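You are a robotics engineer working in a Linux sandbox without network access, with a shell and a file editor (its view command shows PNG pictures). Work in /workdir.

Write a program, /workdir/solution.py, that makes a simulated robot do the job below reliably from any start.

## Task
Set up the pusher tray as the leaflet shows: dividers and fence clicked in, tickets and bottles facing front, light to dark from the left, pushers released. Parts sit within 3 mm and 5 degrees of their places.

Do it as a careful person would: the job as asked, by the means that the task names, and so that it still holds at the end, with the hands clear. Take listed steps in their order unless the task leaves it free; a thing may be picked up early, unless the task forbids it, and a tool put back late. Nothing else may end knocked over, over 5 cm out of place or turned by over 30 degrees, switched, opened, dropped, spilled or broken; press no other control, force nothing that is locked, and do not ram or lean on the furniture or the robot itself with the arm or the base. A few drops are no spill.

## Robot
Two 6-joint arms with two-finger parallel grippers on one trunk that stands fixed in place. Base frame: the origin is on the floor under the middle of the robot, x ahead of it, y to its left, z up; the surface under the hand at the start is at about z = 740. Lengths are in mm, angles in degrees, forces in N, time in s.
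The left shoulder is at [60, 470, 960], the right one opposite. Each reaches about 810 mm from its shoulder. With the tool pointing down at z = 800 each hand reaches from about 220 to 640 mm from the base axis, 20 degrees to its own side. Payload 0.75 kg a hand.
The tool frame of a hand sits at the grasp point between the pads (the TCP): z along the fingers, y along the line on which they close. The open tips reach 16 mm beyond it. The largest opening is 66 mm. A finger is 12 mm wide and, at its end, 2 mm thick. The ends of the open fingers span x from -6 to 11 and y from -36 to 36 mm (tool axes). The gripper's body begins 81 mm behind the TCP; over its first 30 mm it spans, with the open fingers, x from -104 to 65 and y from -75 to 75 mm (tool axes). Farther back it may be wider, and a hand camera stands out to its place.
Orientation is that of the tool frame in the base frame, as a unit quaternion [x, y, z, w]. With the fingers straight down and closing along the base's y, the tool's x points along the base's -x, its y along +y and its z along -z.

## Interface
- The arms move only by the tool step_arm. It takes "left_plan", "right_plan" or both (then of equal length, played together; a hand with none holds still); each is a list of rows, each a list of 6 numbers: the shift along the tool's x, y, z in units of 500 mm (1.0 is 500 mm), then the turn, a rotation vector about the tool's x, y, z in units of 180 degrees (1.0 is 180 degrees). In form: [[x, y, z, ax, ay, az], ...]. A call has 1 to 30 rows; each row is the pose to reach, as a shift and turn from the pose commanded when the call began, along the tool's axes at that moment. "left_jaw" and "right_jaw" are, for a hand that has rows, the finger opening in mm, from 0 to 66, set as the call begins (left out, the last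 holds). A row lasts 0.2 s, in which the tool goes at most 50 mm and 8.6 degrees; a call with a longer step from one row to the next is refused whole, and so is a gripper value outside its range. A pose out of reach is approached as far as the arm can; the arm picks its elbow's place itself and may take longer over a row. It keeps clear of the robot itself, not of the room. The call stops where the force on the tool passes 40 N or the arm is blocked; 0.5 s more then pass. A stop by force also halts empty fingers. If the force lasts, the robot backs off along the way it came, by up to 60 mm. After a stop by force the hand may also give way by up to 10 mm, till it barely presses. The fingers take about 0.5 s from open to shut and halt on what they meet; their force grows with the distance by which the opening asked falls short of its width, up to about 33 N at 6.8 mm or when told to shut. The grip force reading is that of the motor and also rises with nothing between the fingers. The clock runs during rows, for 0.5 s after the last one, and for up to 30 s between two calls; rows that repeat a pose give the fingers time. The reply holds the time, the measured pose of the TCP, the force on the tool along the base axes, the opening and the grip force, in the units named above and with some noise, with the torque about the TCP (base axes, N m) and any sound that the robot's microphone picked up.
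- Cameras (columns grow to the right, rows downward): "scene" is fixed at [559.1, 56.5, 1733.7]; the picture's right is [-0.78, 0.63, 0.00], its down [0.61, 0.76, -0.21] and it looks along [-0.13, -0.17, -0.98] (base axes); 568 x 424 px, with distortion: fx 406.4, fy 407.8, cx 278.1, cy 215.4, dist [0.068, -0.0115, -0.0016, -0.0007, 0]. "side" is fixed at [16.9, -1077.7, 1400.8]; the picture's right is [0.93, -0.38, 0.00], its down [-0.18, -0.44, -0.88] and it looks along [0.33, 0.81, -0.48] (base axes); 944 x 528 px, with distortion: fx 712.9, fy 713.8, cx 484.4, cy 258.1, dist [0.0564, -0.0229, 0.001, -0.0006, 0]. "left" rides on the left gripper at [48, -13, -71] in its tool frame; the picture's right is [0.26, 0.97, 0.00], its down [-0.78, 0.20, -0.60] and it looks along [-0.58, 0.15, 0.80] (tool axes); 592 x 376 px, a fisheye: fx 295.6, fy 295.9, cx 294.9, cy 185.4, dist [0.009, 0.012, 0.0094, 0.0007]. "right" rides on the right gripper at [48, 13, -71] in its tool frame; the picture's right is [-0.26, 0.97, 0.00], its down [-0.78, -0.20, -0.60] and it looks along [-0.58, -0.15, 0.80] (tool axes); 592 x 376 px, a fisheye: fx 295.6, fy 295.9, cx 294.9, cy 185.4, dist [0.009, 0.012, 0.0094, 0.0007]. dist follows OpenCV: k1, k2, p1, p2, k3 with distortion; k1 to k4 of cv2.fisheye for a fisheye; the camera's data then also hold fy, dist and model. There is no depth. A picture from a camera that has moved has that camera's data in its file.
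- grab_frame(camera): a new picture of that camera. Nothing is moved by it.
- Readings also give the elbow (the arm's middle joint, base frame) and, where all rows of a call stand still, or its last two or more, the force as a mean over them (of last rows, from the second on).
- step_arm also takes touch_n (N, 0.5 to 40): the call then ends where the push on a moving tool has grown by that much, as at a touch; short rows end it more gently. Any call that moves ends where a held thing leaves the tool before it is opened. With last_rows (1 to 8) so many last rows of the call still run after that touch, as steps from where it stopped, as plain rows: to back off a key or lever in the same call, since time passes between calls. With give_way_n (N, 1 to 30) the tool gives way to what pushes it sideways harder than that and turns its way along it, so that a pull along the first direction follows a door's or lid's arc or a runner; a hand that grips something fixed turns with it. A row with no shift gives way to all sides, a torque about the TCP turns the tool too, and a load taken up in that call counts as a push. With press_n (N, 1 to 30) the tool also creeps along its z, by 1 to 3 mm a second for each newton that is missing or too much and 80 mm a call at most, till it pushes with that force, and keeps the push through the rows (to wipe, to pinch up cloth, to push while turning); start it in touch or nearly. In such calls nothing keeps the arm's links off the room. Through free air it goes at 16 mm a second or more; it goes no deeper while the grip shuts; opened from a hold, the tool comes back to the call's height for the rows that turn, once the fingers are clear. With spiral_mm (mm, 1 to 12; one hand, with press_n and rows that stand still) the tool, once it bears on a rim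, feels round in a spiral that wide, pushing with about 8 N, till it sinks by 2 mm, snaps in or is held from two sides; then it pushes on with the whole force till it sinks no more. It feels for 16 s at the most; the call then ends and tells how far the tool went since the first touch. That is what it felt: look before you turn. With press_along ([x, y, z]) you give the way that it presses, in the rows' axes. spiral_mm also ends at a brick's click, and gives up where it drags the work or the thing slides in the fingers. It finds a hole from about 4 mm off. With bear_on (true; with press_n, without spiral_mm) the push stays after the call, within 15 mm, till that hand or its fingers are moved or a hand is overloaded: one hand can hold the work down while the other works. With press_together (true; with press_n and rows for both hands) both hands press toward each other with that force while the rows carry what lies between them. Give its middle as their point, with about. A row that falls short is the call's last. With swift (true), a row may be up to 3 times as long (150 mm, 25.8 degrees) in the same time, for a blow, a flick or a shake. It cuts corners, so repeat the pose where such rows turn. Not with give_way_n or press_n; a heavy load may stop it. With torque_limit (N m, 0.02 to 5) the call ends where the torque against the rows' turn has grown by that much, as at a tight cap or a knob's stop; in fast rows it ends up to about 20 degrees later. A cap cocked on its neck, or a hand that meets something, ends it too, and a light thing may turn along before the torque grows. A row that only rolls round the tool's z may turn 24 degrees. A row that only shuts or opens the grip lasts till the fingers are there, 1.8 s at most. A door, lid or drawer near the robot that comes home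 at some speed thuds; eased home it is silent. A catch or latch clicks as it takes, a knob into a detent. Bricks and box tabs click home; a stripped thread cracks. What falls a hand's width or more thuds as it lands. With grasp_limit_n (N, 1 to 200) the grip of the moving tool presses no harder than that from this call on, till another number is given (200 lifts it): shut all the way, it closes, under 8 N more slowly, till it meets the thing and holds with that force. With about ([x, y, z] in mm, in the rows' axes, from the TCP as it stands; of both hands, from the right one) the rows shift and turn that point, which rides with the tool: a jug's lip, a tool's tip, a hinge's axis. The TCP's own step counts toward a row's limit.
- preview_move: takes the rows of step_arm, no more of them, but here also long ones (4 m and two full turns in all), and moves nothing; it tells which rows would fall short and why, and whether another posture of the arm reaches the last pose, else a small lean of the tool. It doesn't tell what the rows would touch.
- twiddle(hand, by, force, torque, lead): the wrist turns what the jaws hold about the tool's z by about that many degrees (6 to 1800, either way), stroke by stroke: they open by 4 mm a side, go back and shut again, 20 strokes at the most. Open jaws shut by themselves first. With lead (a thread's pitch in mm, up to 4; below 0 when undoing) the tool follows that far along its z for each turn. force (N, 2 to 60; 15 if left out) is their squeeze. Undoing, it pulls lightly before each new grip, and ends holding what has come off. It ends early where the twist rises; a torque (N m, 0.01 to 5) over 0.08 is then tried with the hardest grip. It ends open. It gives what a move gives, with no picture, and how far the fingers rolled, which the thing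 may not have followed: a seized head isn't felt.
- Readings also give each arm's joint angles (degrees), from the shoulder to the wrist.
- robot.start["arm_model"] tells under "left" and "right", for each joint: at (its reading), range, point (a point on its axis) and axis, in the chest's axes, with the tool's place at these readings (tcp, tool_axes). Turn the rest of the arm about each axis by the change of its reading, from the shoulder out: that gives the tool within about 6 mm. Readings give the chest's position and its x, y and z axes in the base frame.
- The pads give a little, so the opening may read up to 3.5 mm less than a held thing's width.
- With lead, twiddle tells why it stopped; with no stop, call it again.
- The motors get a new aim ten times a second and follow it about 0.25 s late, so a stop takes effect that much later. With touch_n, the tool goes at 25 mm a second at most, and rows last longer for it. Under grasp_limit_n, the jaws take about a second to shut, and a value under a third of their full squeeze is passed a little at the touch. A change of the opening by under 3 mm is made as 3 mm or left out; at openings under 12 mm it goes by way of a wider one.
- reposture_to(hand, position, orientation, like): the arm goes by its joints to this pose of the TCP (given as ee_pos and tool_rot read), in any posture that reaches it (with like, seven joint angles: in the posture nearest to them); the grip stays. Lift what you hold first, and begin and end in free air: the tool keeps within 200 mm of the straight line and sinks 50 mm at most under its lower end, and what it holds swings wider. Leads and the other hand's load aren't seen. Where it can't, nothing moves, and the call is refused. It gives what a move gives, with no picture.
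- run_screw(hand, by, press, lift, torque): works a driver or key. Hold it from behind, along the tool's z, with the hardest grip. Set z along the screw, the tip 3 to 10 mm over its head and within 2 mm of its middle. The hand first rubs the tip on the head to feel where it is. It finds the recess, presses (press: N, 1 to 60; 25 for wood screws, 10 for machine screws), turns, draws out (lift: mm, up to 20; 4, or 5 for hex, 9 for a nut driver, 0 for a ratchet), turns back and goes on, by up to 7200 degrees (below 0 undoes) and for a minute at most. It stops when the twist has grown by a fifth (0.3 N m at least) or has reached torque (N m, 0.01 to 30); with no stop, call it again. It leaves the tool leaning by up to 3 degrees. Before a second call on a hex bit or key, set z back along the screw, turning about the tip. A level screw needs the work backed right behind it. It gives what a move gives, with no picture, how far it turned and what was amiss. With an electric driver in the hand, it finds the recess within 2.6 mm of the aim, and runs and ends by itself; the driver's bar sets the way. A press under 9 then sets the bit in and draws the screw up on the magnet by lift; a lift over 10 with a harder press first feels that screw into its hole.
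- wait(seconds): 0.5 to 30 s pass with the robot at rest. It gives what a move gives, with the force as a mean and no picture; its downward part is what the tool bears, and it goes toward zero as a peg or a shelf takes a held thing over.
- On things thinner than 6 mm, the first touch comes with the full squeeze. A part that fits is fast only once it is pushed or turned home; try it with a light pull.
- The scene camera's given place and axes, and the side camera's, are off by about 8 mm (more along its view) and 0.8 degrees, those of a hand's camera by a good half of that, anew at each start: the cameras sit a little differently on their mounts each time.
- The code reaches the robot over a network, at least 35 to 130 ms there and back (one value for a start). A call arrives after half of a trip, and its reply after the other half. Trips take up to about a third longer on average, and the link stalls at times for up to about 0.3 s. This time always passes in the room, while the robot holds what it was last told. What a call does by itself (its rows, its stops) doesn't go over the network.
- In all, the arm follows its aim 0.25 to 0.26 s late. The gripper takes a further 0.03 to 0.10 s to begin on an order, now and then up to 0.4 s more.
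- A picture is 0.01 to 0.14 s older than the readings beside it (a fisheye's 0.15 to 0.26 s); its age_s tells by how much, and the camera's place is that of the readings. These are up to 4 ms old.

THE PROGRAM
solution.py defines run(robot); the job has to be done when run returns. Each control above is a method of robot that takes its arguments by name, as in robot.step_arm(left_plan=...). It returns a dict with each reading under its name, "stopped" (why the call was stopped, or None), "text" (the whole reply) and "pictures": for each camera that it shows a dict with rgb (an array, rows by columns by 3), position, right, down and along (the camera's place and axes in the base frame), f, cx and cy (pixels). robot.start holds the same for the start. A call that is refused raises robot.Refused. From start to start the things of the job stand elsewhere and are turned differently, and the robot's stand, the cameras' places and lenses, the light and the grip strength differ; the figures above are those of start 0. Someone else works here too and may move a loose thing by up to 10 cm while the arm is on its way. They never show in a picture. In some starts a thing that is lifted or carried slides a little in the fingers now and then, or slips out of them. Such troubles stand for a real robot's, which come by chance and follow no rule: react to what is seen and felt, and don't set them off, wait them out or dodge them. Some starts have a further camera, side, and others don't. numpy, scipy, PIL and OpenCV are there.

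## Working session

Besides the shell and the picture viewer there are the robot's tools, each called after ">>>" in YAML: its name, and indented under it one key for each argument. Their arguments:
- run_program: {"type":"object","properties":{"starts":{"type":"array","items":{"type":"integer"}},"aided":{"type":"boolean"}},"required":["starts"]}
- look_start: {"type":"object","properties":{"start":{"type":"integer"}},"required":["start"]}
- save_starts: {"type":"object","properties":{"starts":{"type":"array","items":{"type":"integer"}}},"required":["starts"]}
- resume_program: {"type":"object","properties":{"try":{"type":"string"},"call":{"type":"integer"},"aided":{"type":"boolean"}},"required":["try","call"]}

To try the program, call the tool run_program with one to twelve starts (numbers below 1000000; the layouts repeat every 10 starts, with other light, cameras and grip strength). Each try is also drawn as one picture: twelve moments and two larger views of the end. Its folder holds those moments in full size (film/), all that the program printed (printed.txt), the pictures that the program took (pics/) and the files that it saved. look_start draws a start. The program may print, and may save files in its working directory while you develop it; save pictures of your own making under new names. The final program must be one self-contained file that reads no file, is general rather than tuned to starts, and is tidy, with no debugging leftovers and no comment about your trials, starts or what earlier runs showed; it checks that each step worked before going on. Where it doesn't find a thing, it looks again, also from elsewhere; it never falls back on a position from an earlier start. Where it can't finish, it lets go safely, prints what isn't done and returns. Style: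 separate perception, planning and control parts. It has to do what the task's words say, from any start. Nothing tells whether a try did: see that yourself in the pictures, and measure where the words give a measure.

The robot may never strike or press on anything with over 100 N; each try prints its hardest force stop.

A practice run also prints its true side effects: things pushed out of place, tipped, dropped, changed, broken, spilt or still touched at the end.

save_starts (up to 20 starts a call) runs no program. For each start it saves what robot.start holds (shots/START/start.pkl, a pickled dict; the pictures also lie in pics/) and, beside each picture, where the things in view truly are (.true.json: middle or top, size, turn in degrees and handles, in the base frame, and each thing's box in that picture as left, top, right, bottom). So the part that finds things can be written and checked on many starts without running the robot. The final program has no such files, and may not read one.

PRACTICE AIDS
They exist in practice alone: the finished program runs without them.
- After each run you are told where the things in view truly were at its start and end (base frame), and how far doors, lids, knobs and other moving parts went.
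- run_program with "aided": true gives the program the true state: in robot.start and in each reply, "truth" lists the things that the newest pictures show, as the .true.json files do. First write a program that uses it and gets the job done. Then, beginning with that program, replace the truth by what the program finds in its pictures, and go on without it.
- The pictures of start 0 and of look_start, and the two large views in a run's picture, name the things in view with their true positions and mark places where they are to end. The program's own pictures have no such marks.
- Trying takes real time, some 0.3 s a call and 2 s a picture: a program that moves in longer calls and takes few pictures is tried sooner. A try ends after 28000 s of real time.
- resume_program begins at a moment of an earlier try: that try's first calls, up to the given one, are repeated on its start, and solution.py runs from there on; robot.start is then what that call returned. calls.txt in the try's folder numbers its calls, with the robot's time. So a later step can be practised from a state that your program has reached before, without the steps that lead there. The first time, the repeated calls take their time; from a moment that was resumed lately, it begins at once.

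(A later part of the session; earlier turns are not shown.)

View /workdir/runs/015_start59/film.png

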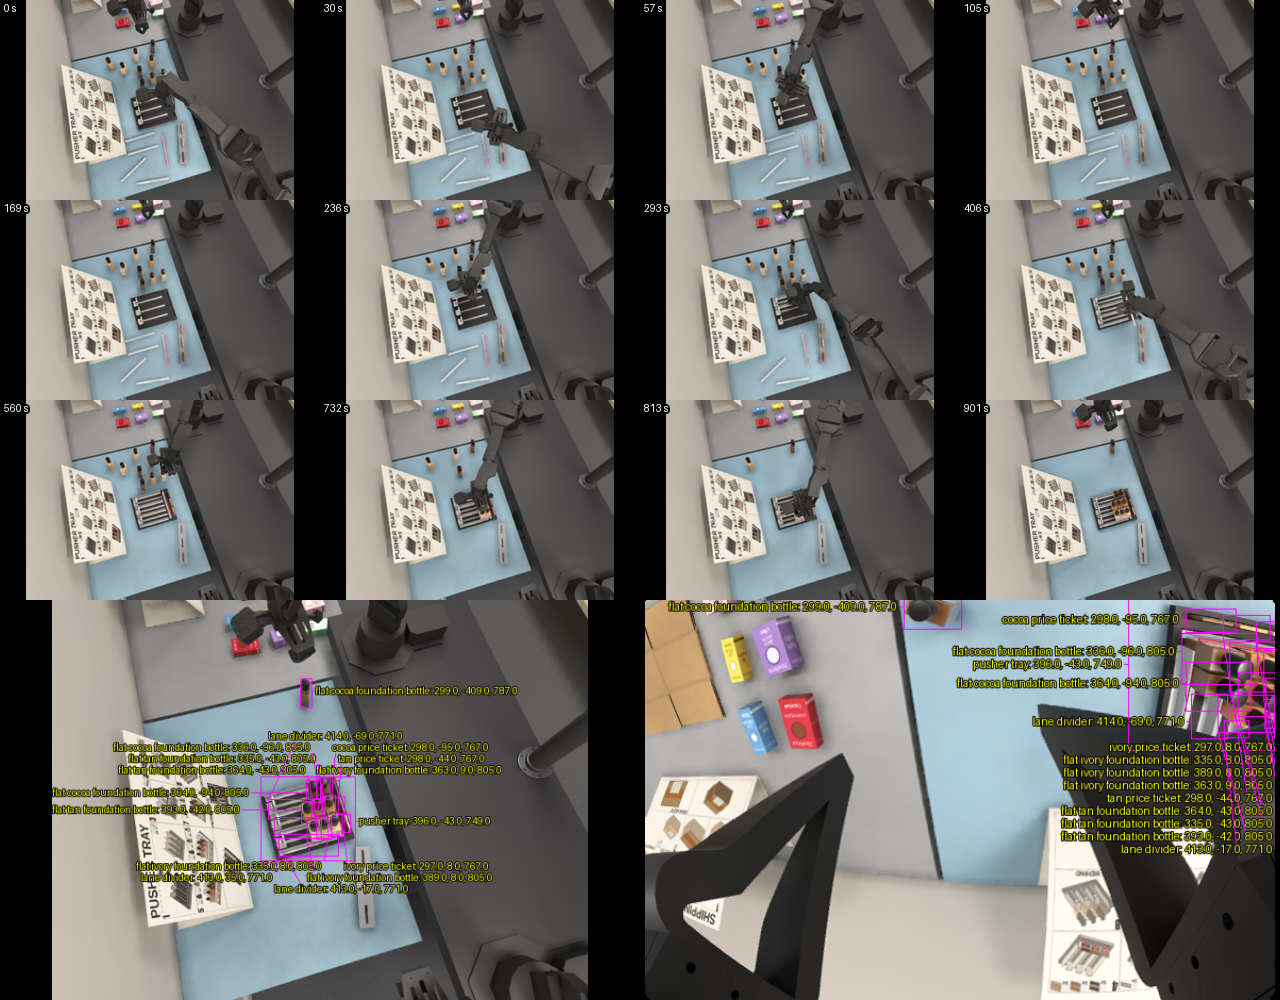

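```bash
cd /workdir && wc -l src/*.py dev/*.py && cat src/h_hand.py
```

```text
   109 src/a_geometry.py
    82 src/b_kin.py
   319 src/c_view.py
    46 src/d_fingers.py
   207 src/e_things.py
   292 src/f_scene.py
   399 src/g_plan.py
   172 src/h_hand.py
   429 src/i_job.py
     8 dev/a1.py
    40 dev/a10.py
    11 dev/a11.py
    25 dev/a12.py
    17 dev/a13.py
    12 dev/a14.py
    19 dev/a2.py
    12 dev/a3.py
    13 dev/a4.py
    31 dev/a5.py
    69 dev/a6.py
    36 dev/a7.py
    28 dev/a8.py
     9 dev/a9.py
     7 dev/b1.py
    25 dev/b2.py
    11 dev/b3.py
     4 dev/b4.py
    13 dev/b5.py
    10 dev/b6.py
    16 dev/b7.py
     9 dev/b8.py
    17 dev/b9.py
    39 dev/base.py
    20 dev/c1.py
    12 dev/c2.py
     8 dev/c3.py
    31 dev/cam.py
    62 dev/common.py
    28 dev/e1.py
    31 dev/e2.py
    17 dev/e3.py
     5 dev/ed.py
    11 dev/f1.py
     8 dev/f2.py
    18 dev/f3.py
     6 dev/f4.py
     6 dev/f5.py
     8 dev/f6.py
    15 dev/f7.py
     6 dev/f8.py
    21 dev/g1.py
    10 dev/g2.py
    28 dev/g3.py
    28 dev/g4.py
    18 dev/h1.py
    10 dev/h2.py
    19 dev/h3.py
     5 dev/h4.py
     9 dev/h5.py
     8 dev/h6.py
   106 dev/job.py
    11 dev/k1.py
    14 dev/k2.py
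    27 dev/l1.py
    17 dev/l2.py
    19 dev/l3.py
    19 dev/m1.py
    21 dev/p1.py
    30 dev/rec.py
     2 dev/s.py
    39 dev/t.py
   106 dev/u.py
    25 dev/x1.py
     4 dev/x2.py
  3424 total


# ======================================================================================
# Control: moving one hand
# ======================================================================================

JOINT_STIFFNESS = np.array([1.8, 3.8, 3.8, 1.0, 1.0, 0.47])      # N m per degree
# Degrees by which each joint gives under the weights at the elbow, the wrist and the tool, at 500 mm from its axis.
JOINT_SAG = np.array([[0, 0, 0], [0.8, 0.9, 0.05], [0, 0.79, 0.22], [0, 0, 1.44], [0, 0, 0.9], [0, 0, 0]])
LONGEST_STRETCH = 584.0                                           # from the shoulder to the wrist
EMPTY = 0.8                                                       # the opening of shut, empty fingers is less
ROW_UNITS = np.array([500.0] * 3 + [180.0] * 3)


class Trouble(Exception):
    """A step did not work out."""


class Hand:
    """One arm with its gripper and camera. Poses are true ones, as far as the calibration knows.

    The joints are soft and have friction: each trails its command by a lag, which lies at one end
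    of a band while the joint moves. The commands given here lead the wanted angles by that lag.
    """

    def __init__(self, robot, side):
        self.robot, self.side = robot, side
        self.sign = 1 if side == "left" else -1
        self.read_links = Linkage(robot.start["arm_model"][side], pose(robot.start["chest position"]))
        self.links = self.read_links
        self.mount = MOUNTS[side]
        self.take(robot.start)
        self.commanded = self.angles.copy()
        self.bias = np.zeros(6)
        self.heard = ""
        self.load = self.grasp = None       # the thing held, and the tool's pose in its frame

    def take(self, reply):
        """Take over the readings of a reply."""
        angles = np.array(reply[self.side + "_joint angles"], float)[self.read_links.moving]
        tool, rates = self.read_links.rates(angles)
        miss = np.array(reply[self.side + "_ee_pos"]) - tool[:3, 3]
        self.angles = angles + rates[:3].T @ np.linalg.solve(rates[:3] @ rates[:3].T + 25 * np.eye(3), miss)
        self.opening = reply[self.side + "_gripper_width"]

    @property
    def tool(self):
        return self.links.forward(self.angles)

    def lead(self, angles, senses):
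        """The command that brings the joints to these angles, as they turn in the given senses."""
        tool, points, axes = self.read_links.chain(angles)
        weights = np.array([points[2], points[4], tool[:3, 3]])
        moments = np.einsum("jwk,jk->jw", np.cross(weights - points[:, None], DOWN), axes) / 500
        play = np.array([0.27, 0.11 + 0.69 * abs(moments[1, 1]), 0.41, 0.05, 0.09, 0.25])
        return angles + self.bias - (JOINT_SAG * moments).sum(axis=1) + senses * play

    def posture(self, goal, margin=0.0):
        """Joint angles for a pose of the tool, with the elbow up and the wrist bent down; None if there are none."""
        if self.links.stretch(goal) > LONGEST_STRETCH + 25:
            return None
        angles = self.links.estimate(goal)
        return angles if self.allowed(angles, margin) else None

    def allowed(self, angles, margin=0.0):
        low, high = self.read_links.limits.T
        return bool((angles > low + 3).all() and (angles < high - 3).all()
                    and abs(angles[3]) < 100 and angles[4] > 12
                    and self.read_links.stretch(self.read_links.forward(angles)) < LONGEST_STRETCH - margin)

    def reaches(self, *goals, margin=0.0):
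        return all(self.posture(goal, margin) is not None for goal in goals)

    def way(self, start, end, count):
        """Steps between two postures, each as evenly spaced joint angles and a pose on the tool's straight line."""
        first, last = self.links.forward(start)[:3, 3], self.links.forward(end)[:3, 3]
        for part in np.arange(1, count + 1) / count:
            angles = start + part * (end - start)
            yield angles, pose(first + part * (last - first), self.links.forward(angles)[:3, :3])

    def course(self, goals, pace):
        """Joint angles, one set for a row, that lead the tool along straight lines through the goals."""
        course, start = [], self.angles
        for goal in goals:
            end = self.posture(goal, -4.0)
            if end is None:
                raise Trouble("the %s hand cannot reach %s" % (self.side, np.round(goal[:3, 3])))
            end = self.links.solve(goal, end)
            count = int(max(1, np.ceil(norm((goal - self.links.forward(start))[:3, 3]) / pace),
                            np.ceil(np.abs(end - start).max() / min(7.0, 1.0 + pace / 4))))
            for midway, tool in self.way(start, end, count):
                angles = self.links.solve(tool, midway)
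                course.append(angles if self.allowed(angles, -6.0) else midway)
            start = end
        return course

    def send(self, commands, jaw=None, hold=1, **options):
        """Play joint commands as rows."""
        aims, last = [], self.commanded
        for command in commands:
            step = as_six(inverse(self.read_links.forward(last)) @ self.read_links.forward(command))
            count = int(max(1, np.ceil(norm(step[:3]) / 46), np.ceil(norm(step[3:]) / 8.0)))
            aims += [last + (command - last) * part / count for part in range(1, count + 1)]
            last = command
        aims += [last] * hold
        self.heard = ""
        while aims:
            back = inverse(self.read_links.forward(self.commanded))
            steps = [as_six(back @ self.read_links.forward(aim)) for aim in aims[:30]]
            count = next((i for i, step in enumerate(steps) if i and norm(step[3:]) > 150), len(steps))
            options[self.side + "_plan"] = [(step / ROW_UNITS).tolist() for step in steps[:count]]
            if jaw is not None:
                options[self.side + "_jaw"] = float(jaw)
            reply = self.robot.step_arm(**options)
            self.take(reply)
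            self.heard += " ".join(str(value) for key, value in reply.items() if "sound" in key or "heard" in key)
            self.commanded, aims = aims[count - 1], aims[count:]
            if reply["stopped"]:
                if "measured one" in reply["text"]:
                    self.commanded = self.angles.copy()
                raise Trouble("the %s arm was stopped: %s" % (self.side, reply["stopped"]))
            if self.load and self.opening < EMPTY:
                raise Trouble("the %s hand has lost the %s" % (self.side, self.load))

    def follow(self, course, jaw=None, hold=2, free=True, **options):
        """Lead the joints through a course of angles. `free` says that nothing else holds the tool back."""
        steps = np.diff([self.angles] + course, axis=0)
        travel = np.abs(steps).sum(axis=0)
        senses = np.sign(steps) * (travel > 0.06)
        self.send([self.lead(angles, sense) for angles, sense in zip(course, senses)], jaw, hold, **options)
        if free:
            if norm((self.tool - self.links.forward(course[-1]))[:3, 3]) > 15:
                raise Trouble("the %s hand is held back" % self.side)
            self.bias += 0.06 * np.abs(senses[-1]) * (self.commanded - self.lead(self.angles, senses[-1]))

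    def move(self, *goals, pace=35.0, jaw=None, within=None, **options):
        """Go through the goals; with `within`, correct the last pose till it is that near (mm)."""
        self.follow(self.course(goals, pace), jaw, **options)
        for _ in range(4 if within else 0):
            if self.miss(goals[-1]) > within:
                self.follow(self.course(goals[-1:], 10.0), **options)

    def miss(self, goal):
        """How far the tool is off a pose, in mm; height counts less, and a degree as a mm."""
        tool = self.tool
        return norm(np.r_[(tool - goal)[:3, 3] * (1, 1, 0.4), turn_vector(inverse(goal) @ tool)])

    def press(self, force, hold=2):
        """Press down with a force (N) on what the tool touches."""
        torque = np.degrees(self.links.rates(self.angles)[1][:3].T @ (0, 0, -force)) / 1000
        command = self.lead(self.angles, np.tanh(torque / 0.2)) + torque / JOINT_STIFFNESS
        self.send(np.linspace(self.commanded, command, 4)[1:], hold=hold)

    def grip(self, opening, rows=3, **options):
        self.send([], opening, rows, **options)

    def settle_in(self, goal):
        """Go to a pose by the robot's own means, after which its commanded pose is known exactly."""
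        angles = self.posture(goal)
        aim = self.read_links.forward(angles)
        like = np.zeros(7)
        like[self.read_links.moving] = angles
        self.take(self.robot.reposture_to(hand=self.side, position=aim[:3, 3].tolist(), like=like.tolist(),
                                          orientation=Rotation.from_matrix(aim[:3, :3]).as_quat().tolist()))
        self.commanded = angles

    def look(self, masked=True):
        view = View(self.robot.grab_frame(camera=self.side)["pictures"][self.side])
        view.pose = self.tool @ self.mount
        if masked:
            view.blocked = finger_mask(view, self.mount, self.opening)
        return view
```

```bash
cd /workdir && cat src/i_job.py
```

```text
# ======================================================================================
# Control: the job
# ======================================================================================

PAD = shift(2.7, 0, 8)      # the middle of the pads, in the tool's frame
# Where a part is aimed at each try, along and across itself.
TRIES = ((0, 0), (0, 0), (3.5, 0), (-3.5, 0), (0, 3), (0, -3), (7, 0), (-7, 0))
MOST_TROUBLES = 14


class Job:
    """Carries out the leaflet's steps, checking each one."""

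    def __init__(self, robot):
        self.robot = robot
        self.hands = [Hand(robot, side) for side in ("left", "right")]
        self.scene = None
        self.working = None         # the hand that is out over the table
        self.refuge = None          # where the held thing can be set down, and the opening that frees it
        self.stocked = self.inspected = False
        self.troubles = 0

    # ---------------------------------------------------------------- getting ready

    def calibrate_camera(self, hand):
        """Learn the place of a hand's camera from pictures of its fingers."""
        best = 0.0
        for heading in (0, 35, -25):
            hand.settle_in(pointing(450, hand.sign * 330, 1130, hand.sign * heading, 60))
            shots = []
            for opening in (WIDE, 30.0):
                hand.grip(opening)
                shots.append((hand.look(masked=False), hand.opening))
            mount, share = calibrate_mount(hand.side, shots)
            if share > best:
                hand.mount, best = mount, share
            if best > 0.7:
                break
        hand.move(parking(hand), jaw=WIDE)

    def find_tray(self):
        view = View(self.robot.grab_frame(camera="scene")["pictures"]["scene"])
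        guess = likely_places([view], TRAY, shift(400, -50, TABLE), (200, 200), np.arange(-48, 49, 4), 1, 5.0, 1.2)
        return upright(locate([view], TRAY, guess[0][0], (10, 10, 10, 1, 1, 4), reach=3).pose, TABLE)

    def calibrate(self):
        """Learn the errors of the cameras and arms, and the tray's place, from pictures of the tray."""
        for hand in self.hands:
            self.calibrate_camera(hand)
        sightings, rough = [], self.find_tray()
        tray = rough
        for used, hand in enumerate(self.hands, 1):
            seen, self.working = 0, hand
            for tool in overview_poses(hand, carry(tray, (0, 0, TRAY_TOP)), 9):
                hand.move(tool)
                view, guess = hand.look(), tray
                if seen < 2:
                    half = 60 + 50 * self.troubles
                    guess = likely_places([view], TRAY, tray, (half, half), np.arange(-half, half + 1, 15) / 5, 1,
                                          4.0, 4.0)[0][0]
                fit = locate([view], TRAY, guess, (15, 15, 15, 4, 4, 4), reach=20)
                if fit.share > 0.75 - 0.1 * min(self.troubles, 2):
                    seen += 1
                    sightings.append((hand, hand.angles, inverse(hand.tool) @ fit.pose))
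                    links, tray = calibrate_arms(self.hands[:used], sightings, rough)
                    for each in links:
                        each.links = links[each]
            hand.move(parking(hand))
            if seen < 4:
                raise Trouble("the %s camera does not find the tray" % hand.side)
        if not self.troubles and norm((self.find_tray() - rough)[:2, 3]) > 8:
            raise Trouble("the tray has been moved")
        self.scene, self.working = Scene(tray), None

    def scan(self, hand, variant):
        """Pictures of a hand's half of the table."""
        self.use(hand)
        views = []
        for tool in survey_poses(hand, variant):
            self.travel(hand, tool, jaw=WIDE)
            views.append(hand.look())
        return views

    def survey(self):
        """Find all parts and tell their shades."""
        views = {hand: [] for hand in self.hands}
        for variant in range(2 * self.troubles, 2 * self.troubles + 2):
            for hand in self.hands:
                views[hand] += self.scan(hand, variant)
            missing = self.scene.take_stock([(views[hand], *HALVES[hand.side]) for hand in self.hands])
            if not missing and self.scene.sort_shades(sum(views.values(), [])):
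                self.stocked = True
                return
        raise Trouble("not all parts were made out: " + (", ".join(missing) or "their shades"))

    # ---------------------------------------------------------------- moving about

    def use(self, hand):
        """Make way for a hand."""
        if self.working not in (None, hand):
            self.travel(self.working, parking(self.working))
        self.working = hand

    def travel(self, hand, end, jaw=None, room=14.0):
        route = plan_route(hand, hand.tool, end, extent(hand, jaw), self.scene.solids(hand.load), room)
        for goal in route:
            hand.move(goal, pace=22.0 if hand.load else 35.0, jaw=jaw if goal is end else None)

    def step_back(self, hand, tool):
        """Look with open fingers at what lies under a pose of the tool."""
        self.travel(hand, standoff(hand, tool, gripper_points(WIDE), self.scene.solids()), jaw=WIDE)
        return hand.look()

    def overview(self, point, count=5):
        """Pictures of a point from several sides."""
        for hand in sorted(self.hands, key=lambda each: norm(each.links.shoulder - point)):
            views = []
            for tool in overview_poses(hand, point, count):
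                self.use(hand)
                self.travel(hand, tool, jaw=WIDE)
                views.append(hand.look())
            if views:
                break
        return views

    # ---------------------------------------------------------------- picking

    def identify(self, thing):
        """Have a square look at a thing's front or back."""
        hand, tool = plan_reading(self.hands, self.scene, thing) or (None, None)
        views = []
        if hand:
            self.use(hand)
            self.travel(hand, tool, jaw=WIDE)
            views = [hand.look()]
            self.measure(views, thing, 12)
        self.scene.identify(views, thing)

    def measure(self, views, thing, reach):
        """Bring the pose of a loose thing up to date."""
        size = reach / 3
        fit = self.scene.measure(views, thing, (size, size, 1.5, 0.5, 0.5, size * (2 if thing.shape is BOTTLE else 0.8)),
                                 reach)
        if fit.share < 0.35:
            thing.lose()
            raise Trouble("the %s is not where it was" % thing)
        thing.pose = fit.pose

    def pick(self, transfer):
        """Take hold of a thing and lift it."""
        hand, thing, grasp = transfer.hand, transfer.thing, transfer.grasp
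        self.use(hand)
        views = [self.step_back(hand, thing.pose @ grasp.tool)]
        self.measure(views, thing, 12)
        for other in self.scene.loose():
            if other is not thing and norm(other.middle - thing.middle) < 170 and self.scene.is_gone(views, other):
                other.lose()
                raise Trouble("the %s is not where it was" % other)
        hand.grip(min(grasp.jaw + 18, WIDE), 1)
        self.travel(hand, shift(z=34) @ thing.pose @ grasp.tool, room=1.0)
        self.measure(views + [hand.look()], thing, 5)
        hand.move(shift(z=22) @ thing.pose @ grasp.tool, pace=6.0, jaw=max(grasp.jaw, 16.0))
        hand.move(thing.pose @ grasp.tool, pace=6.0, within=2.0)
        thing.tried.append((hand, grasp.tool))
        hand.grasp = grasp.squared(inverse(thing.pose) @ hand.tool)
        hand.load, self.refuge = thing, (thing.pose, grasp.jaw)
        hand.grip(0.0, 5)
        hand.move(shift(z=25) @ hand.tool, pace=7.0)

    def look_at_load(self, hand):
        """Measure how a bottle or a ticket sits in the fingers; gives the picture, with the load masked."""
        view, thing, best = hand.look(), hand.load, None
        for size, reach in ((1, 8), (3, 20)) if thing.shape in LABELS else ():
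            if best is None or best.share < 0.7:
                spread = (2 * size, 0.4, 2 * size, 0.4, 1.5 * size ** 1.5, 2.0 * size if thing.shape is BOTTLE else 0.4)
                fit = locate([view], thing.shape, hand.tool @ inverse(hand.grasp), spread, (), reach, hand.tool @ PAD)
                best = fit if best is None or fit.share > best.share + 0.1 else best
        if best and best.share > 0.6:
            hand.grasp = inverse(best.pose) @ hand.tool
        thing.pose = hand.tool @ inverse(hand.grasp)
        view.hide(thing.shape.screens(thing.pose))
        return view

    # ---------------------------------------------------------------- placing

    def sight_tray(self, views, load=None):
        """The tray's pose as a hand finds it from where it is."""
        for chosen in (views, views[-1:]):
            fit = self.scene.measure_tray(chosen, load)
            if fit.share > 0.55:
                return fit.pose
        if fit.share < 0.3 and fit.looked_for > 120:
            raise Trouble("the tray is not where it was")
        return self.scene.tray

    def put(self, transfer, for_good):
        """Carry the held thing to its slot, lower it in and let go."""
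        hand, thing, slot, place = transfer.hand, transfer.thing, transfer.slot, transfer.place
        tray = self.scene.tray
        if thing.shape is BOTTLE:
            self.travel(hand, within_reach(hand, tray @ slot.hover(30) @ place @ hand.grasp))
        else:
            self.travel(hand, standoff(hand, tray @ slot.hover() @ place @ hand.grasp, extent(hand),
                                       self.scene.solids(thing), 30.0))
        views = [self.look_at_load(hand)]
        tray = self.sight_tray(views, thing)
        if thing.shape is not BOTTLE:
            self.travel(hand, within_reach(hand, tray @ slot.hover(20) @ place @ hand.grasp))
        for along, across in TRIES:
            aim = place @ (shift(0, along) if thing.shape is BOTTLE else shift(along, across))
            hand.move(tray @ slot.hover(11) @ aim @ hand.grasp, pace=5.0)
            views.append(self.look_at_load(hand))
            tray = self.sight_tray(views[-2:], thing)
            if self.lower(hand, slot, tray, aim @ hand.grasp, for_good):
                break
            hand.move(at_height(hand.tool, (tray @ slot.hover(16) @ place @ hand.grasp)[2, 3]), pace=5.0)
        else:
            raise Trouble("the %s does not go in" % thing)
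        self.refuge, thing.tried = (self.scene.tray @ place, transfer.grasp.jaw), []
        thing.slot = slot if for_good else None
        self.check_placed(self.let_go(hand), thing)

    def lower(self, hand, slot, tray, tool, for_good):
        """Lower the held thing till the tool has the given pose in the tray; tells whether it went in."""
        def too_high(goal):
            return hand.tool[2, 3] - goal[2, 3]

        hand.move(tray @ slot.hover(4) @ tool, pace=3.0)
        goal = tray @ tool
        if slot.shape in (DIVIDER, FENCE):
            hand.move(shift(z=1.0) @ goal, pace=2.5, free=False)
            hand.press(3.0)
            return self.click_in(hand) if for_good and too_high(goal) < 6.5 else too_high(goal) < 2.0
        inside = tray @ slot.hover(-8) @ tool
        hand.move(inside, pace=2.5, free=False)
        if too_high(inside) > 3.8:
            return False
        if slot.behind:
            hand.move(tray @ shift(slot.behind, 0, 5) @ tool, pace=6.0)
            hand.move(tray @ shift(0, 0, 4) @ tool, pace=4.0, free=False)
        hand.move(shift(z=0.5) @ goal, pace=2.0, free=False)
        hand.press(1.5)
        return too_high(goal) < 4.0

    def click_in(self, hand):
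        """Press harder and harder on a rail; tells whether it was heard to snap in."""
        for force in (8.0, 14.0, 20.0, 25.0):
            if "snap" not in hand.heard:
                hand.press(force)
        return "snap" in hand.heard

    def set_down(self, hand):
        """Set the held thing down at its refuge and let go."""
        thing, place = hand.load, self.refuge[0]
        if norm((hand.tool - place @ hand.grasp)[:3, 3]) > 6:
            self.travel(hand, shift(z=28) @ place @ hand.grasp)
            self.look_at_load(hand)
            hand.move(shift(z=18) @ place @ hand.grasp, pace=5.0, within=1.5)
            hand.move(shift(z=0.5) @ place @ hand.grasp, pace=2.5, free=False)
            hand.press(1.5)
        self.measure([self.let_go(hand)], thing, 12)

    def let_go(self, hand):
        """Open the fingers on a thing that has reached its refuge, and draw back; gives a picture of it."""
        hand.press(0.0, hold=1)
        thing, hand.load, tool = hand.load, None, hand.tool
        thing.pose, jaw = self.refuge
        hand.grip(jaw)
        hand.move(shift(z=34) @ hand.tool, pace=7.0)
        return self.step_back(hand, tool)

    def check_placed(self, view, thing):
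        """See that a thing sits in the tray where it is known to be; if it doesn't, it counts as loose."""
        tray, place = self.sight_tray([view]), inverse(self.scene.tray) @ thing.pose
        if thing.slot and thing.shape not in LABELS:
            return
        spread = {TICKET: (3, 1.5, 3, 1, 5, 1), BOTTLE: (3, 2, 1, 1, 1, 3)}.get(thing.shape, (3, 1, 1, 0.5, 0.5, 0.5))
        fit = self.scene.measure([view], thing, spread, guess=tray @ place)
        if fit.share < 0.3 and fit.looked_for > 20:
            thing.lose()
            raise Trouble("the %s is not where it was put" % thing)
        if thing.shape is TICKET and (abs(fit.x[4]) > 6 or fit.x[2] > 3):
            thing.pose, thing.slot = self.scene.tray @ inverse(tray) @ fit.pose, None
            raise Trouble("the %s sits askew" % thing)

    def advance(self):
        """Make the next move toward filling the tray."""
        wanted = open_slots(self.scene)[0].shape
        for thing in self.scene.loose(wanted):
            if thing.stands and thing.mixed:
                return self.identify(thing)
        transfer, goal = choose_transfer(self.hands, self.scene)
        if goal and not transfer.thing.faced:
            return self.identify(transfer.thing)
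        while transfer:
            self.pick(transfer)
            if transfer.slot is None:
                self.refuge = (self.scene.tray @ transfer.place, transfer.grasp.jaw)
                return self.set_down(transfer.hand)
            self.put(transfer, transfer.slot is goal)
            transfer = transfer.slot is not goal and plan_transfer(self.hands, self.scene, transfer.thing, goal)

    def release(self, lane):
        """Draw a pusher off its catch, lead it up to the bottles and let it go."""
        hand, lean, first, x, last = plan_release(self.hands, self.scene, lane)
        self.use(hand)
        grasp = pusher_grasp(PUSHER_PARKED, lane, first, lean)
        tray = self.sight_tray([self.step_back(hand, self.scene.tray @ grasp)])
        hand.grip(pusher_jaw(lean) + 4, 1)
        self.travel(hand, within_reach(hand, shift(z=62) @ tray @ grasp))
        hand.move(shift(z=20) @ tray @ grasp, pace=10.0)
        hand.move(tray @ grasp, pace=5.0)
        hand.grip(0.0, 6, grasp_limit_n=15.0)
        if 24 < hand.opening < 40:
            held = shift(*(hand.tool - tray @ grasp)[:3, 3])
            hand.move(*(held @ tray @ pusher_grasp(*values, lean) for values in
                        np.linspace((PUSHER_PARKED, lane, first), (x, lane, last), 4)[1:]), pace=5.0, free=False)
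        hand.grip(pusher_jaw(lean), grasp_limit_n=200.0)
        hand.move(tray @ shift(8, 0, 20) @ inverse(tray) @ hand.tool, pace=5.0)
        hand.move(within_reach(hand, shift(z=45) @ hand.tool), pace=10.0)
        if self.scene.pusher_share([self.step_back(hand, tray @ grasp)], lane) > 0.6:
            raise Trouble("a pusher is still drawn back")
        self.scene.note_release(lane)

    def inspect(self):
        """Look over the finished tray."""
        self.scene.review(self.overview(carry(self.scene.tray, (-30, 0, TRAY_TOP)), 4))
        self.inspected = not self.scene.lost()

    # ---------------------------------------------------------------- after a mishap

    def free_hand(self, hand):
        """Put down what a hand still holds, and lift the hand clear; gives the place where it was."""
        thing = hand.load
        if thing and hand.opening > EMPTY:
            try:
                if hand.tool[2, 3] < (self.refuge[0] @ hand.grasp)[2, 3] - 6:
                    hand.move(shift(z=20) @ hand.tool, pace=5.0)
                self.set_down(hand)
            except Trouble:
                pass
        if hand.load:
            thing.pose, hand.load = hand.tool @ inverse(hand.grasp), None
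            thing.lose()
        place = hand.tool[:3, 3]
        if place[2] < OVER_ALL:
            if hand.opening > EMPTY:
                hand.grip(min(hand.opening + 6, WIDE), grasp_limit_n=200.0)
            hand.move(within_reach(hand, shift(z=30) @ hand.tool), pace=8.0)
            hand.move(within_reach(hand, at_height(hand.tool, max(OVER_ALL, hand.tool[2, 3]))), pace=15.0)
        hand.move(parking(hand), jaw=WIDE)
        hand.settle_in(parking(hand))
        return place

    def look_again(self, place):
        """Look over the surroundings of a place, and search for all that is lost: near by, then everywhere."""
        scene = self.scene
        views = self.overview(np.r_[place[:2], TABLE + 20])
        scene.review(views)
        for thing in scene.lost():
            if norm(thing.middle[:2] - place[:2]) > 80:
                views = views[-5:] + self.overview(np.r_[thing.middle[:2], TABLE + 20])
            scene.find_again(views, thing, thing.middle[:2], (140, 140))
        for hand in self.hands:
            if scene.lost():
                views = self.scan(hand, self.troubles)
                scene.review(views)
                for thing in scene.lost():
                    scene.find_again(views, thing, *HALVES[hand.side])
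        if scene.lost():
            raise Trouble("the %s cannot be found" % scene.lost()[0])

    def recover(self):
        place = self.free_hand(self.working) if self.working else None
        self.working = None
        if self.stocked:
            lost = self.scene.lost()
            self.look_again(lost[0].middle if lost else self.scene.tray[:3, 3] if place is None else place)

    # ---------------------------------------------------------------- the whole

    def step(self):
        """Do the next thing that is to be done; tells whether there was one."""
        if self.scene is None:
            self.calibrate()
        elif not self.stocked:
            self.survey()
        elif self.scene.lost():
            self.look_again(self.scene.lost()[0].middle)
        elif open_slots(self.scene):
            self.advance()
        elif self.scene.parked:
            self.release(self.scene.parked[0])
        elif not self.inspected:
            self.inspect()
        else:
            self.use(None)
            return False
        return True

    def carry_out(self):
        trouble = None
        while self.troubles <= MOST_TROUBLES:
            try:
                if trouble:
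                    self.recover()
                    trouble = None
                if not self.step():
                    return
            except (Trouble, self.robot.Refused) as error:
                print("Trouble:", error)
                trouble, self.troubles = error, self.troubles + 1
        self.give_up()

    def give_up(self):
        try:
            if self.working:
                self.free_hand(self.working)
        except (Trouble, self.robot.Refused) as error:
            print("The hand is not clear:", error)
        things, parked = (self.scene.things, self.scene.parked) if self.scene else ([], LANES)
        undone = [slot.name for slot in SLOTS if all(thing.slot is not slot for thing in things)]
        print("Not done:", ", ".join(undone + ["release of %d pushers" % len(parked)] * bool(parked)) or "last check")


def run(robot):
    Job(robot).carry_out()
```

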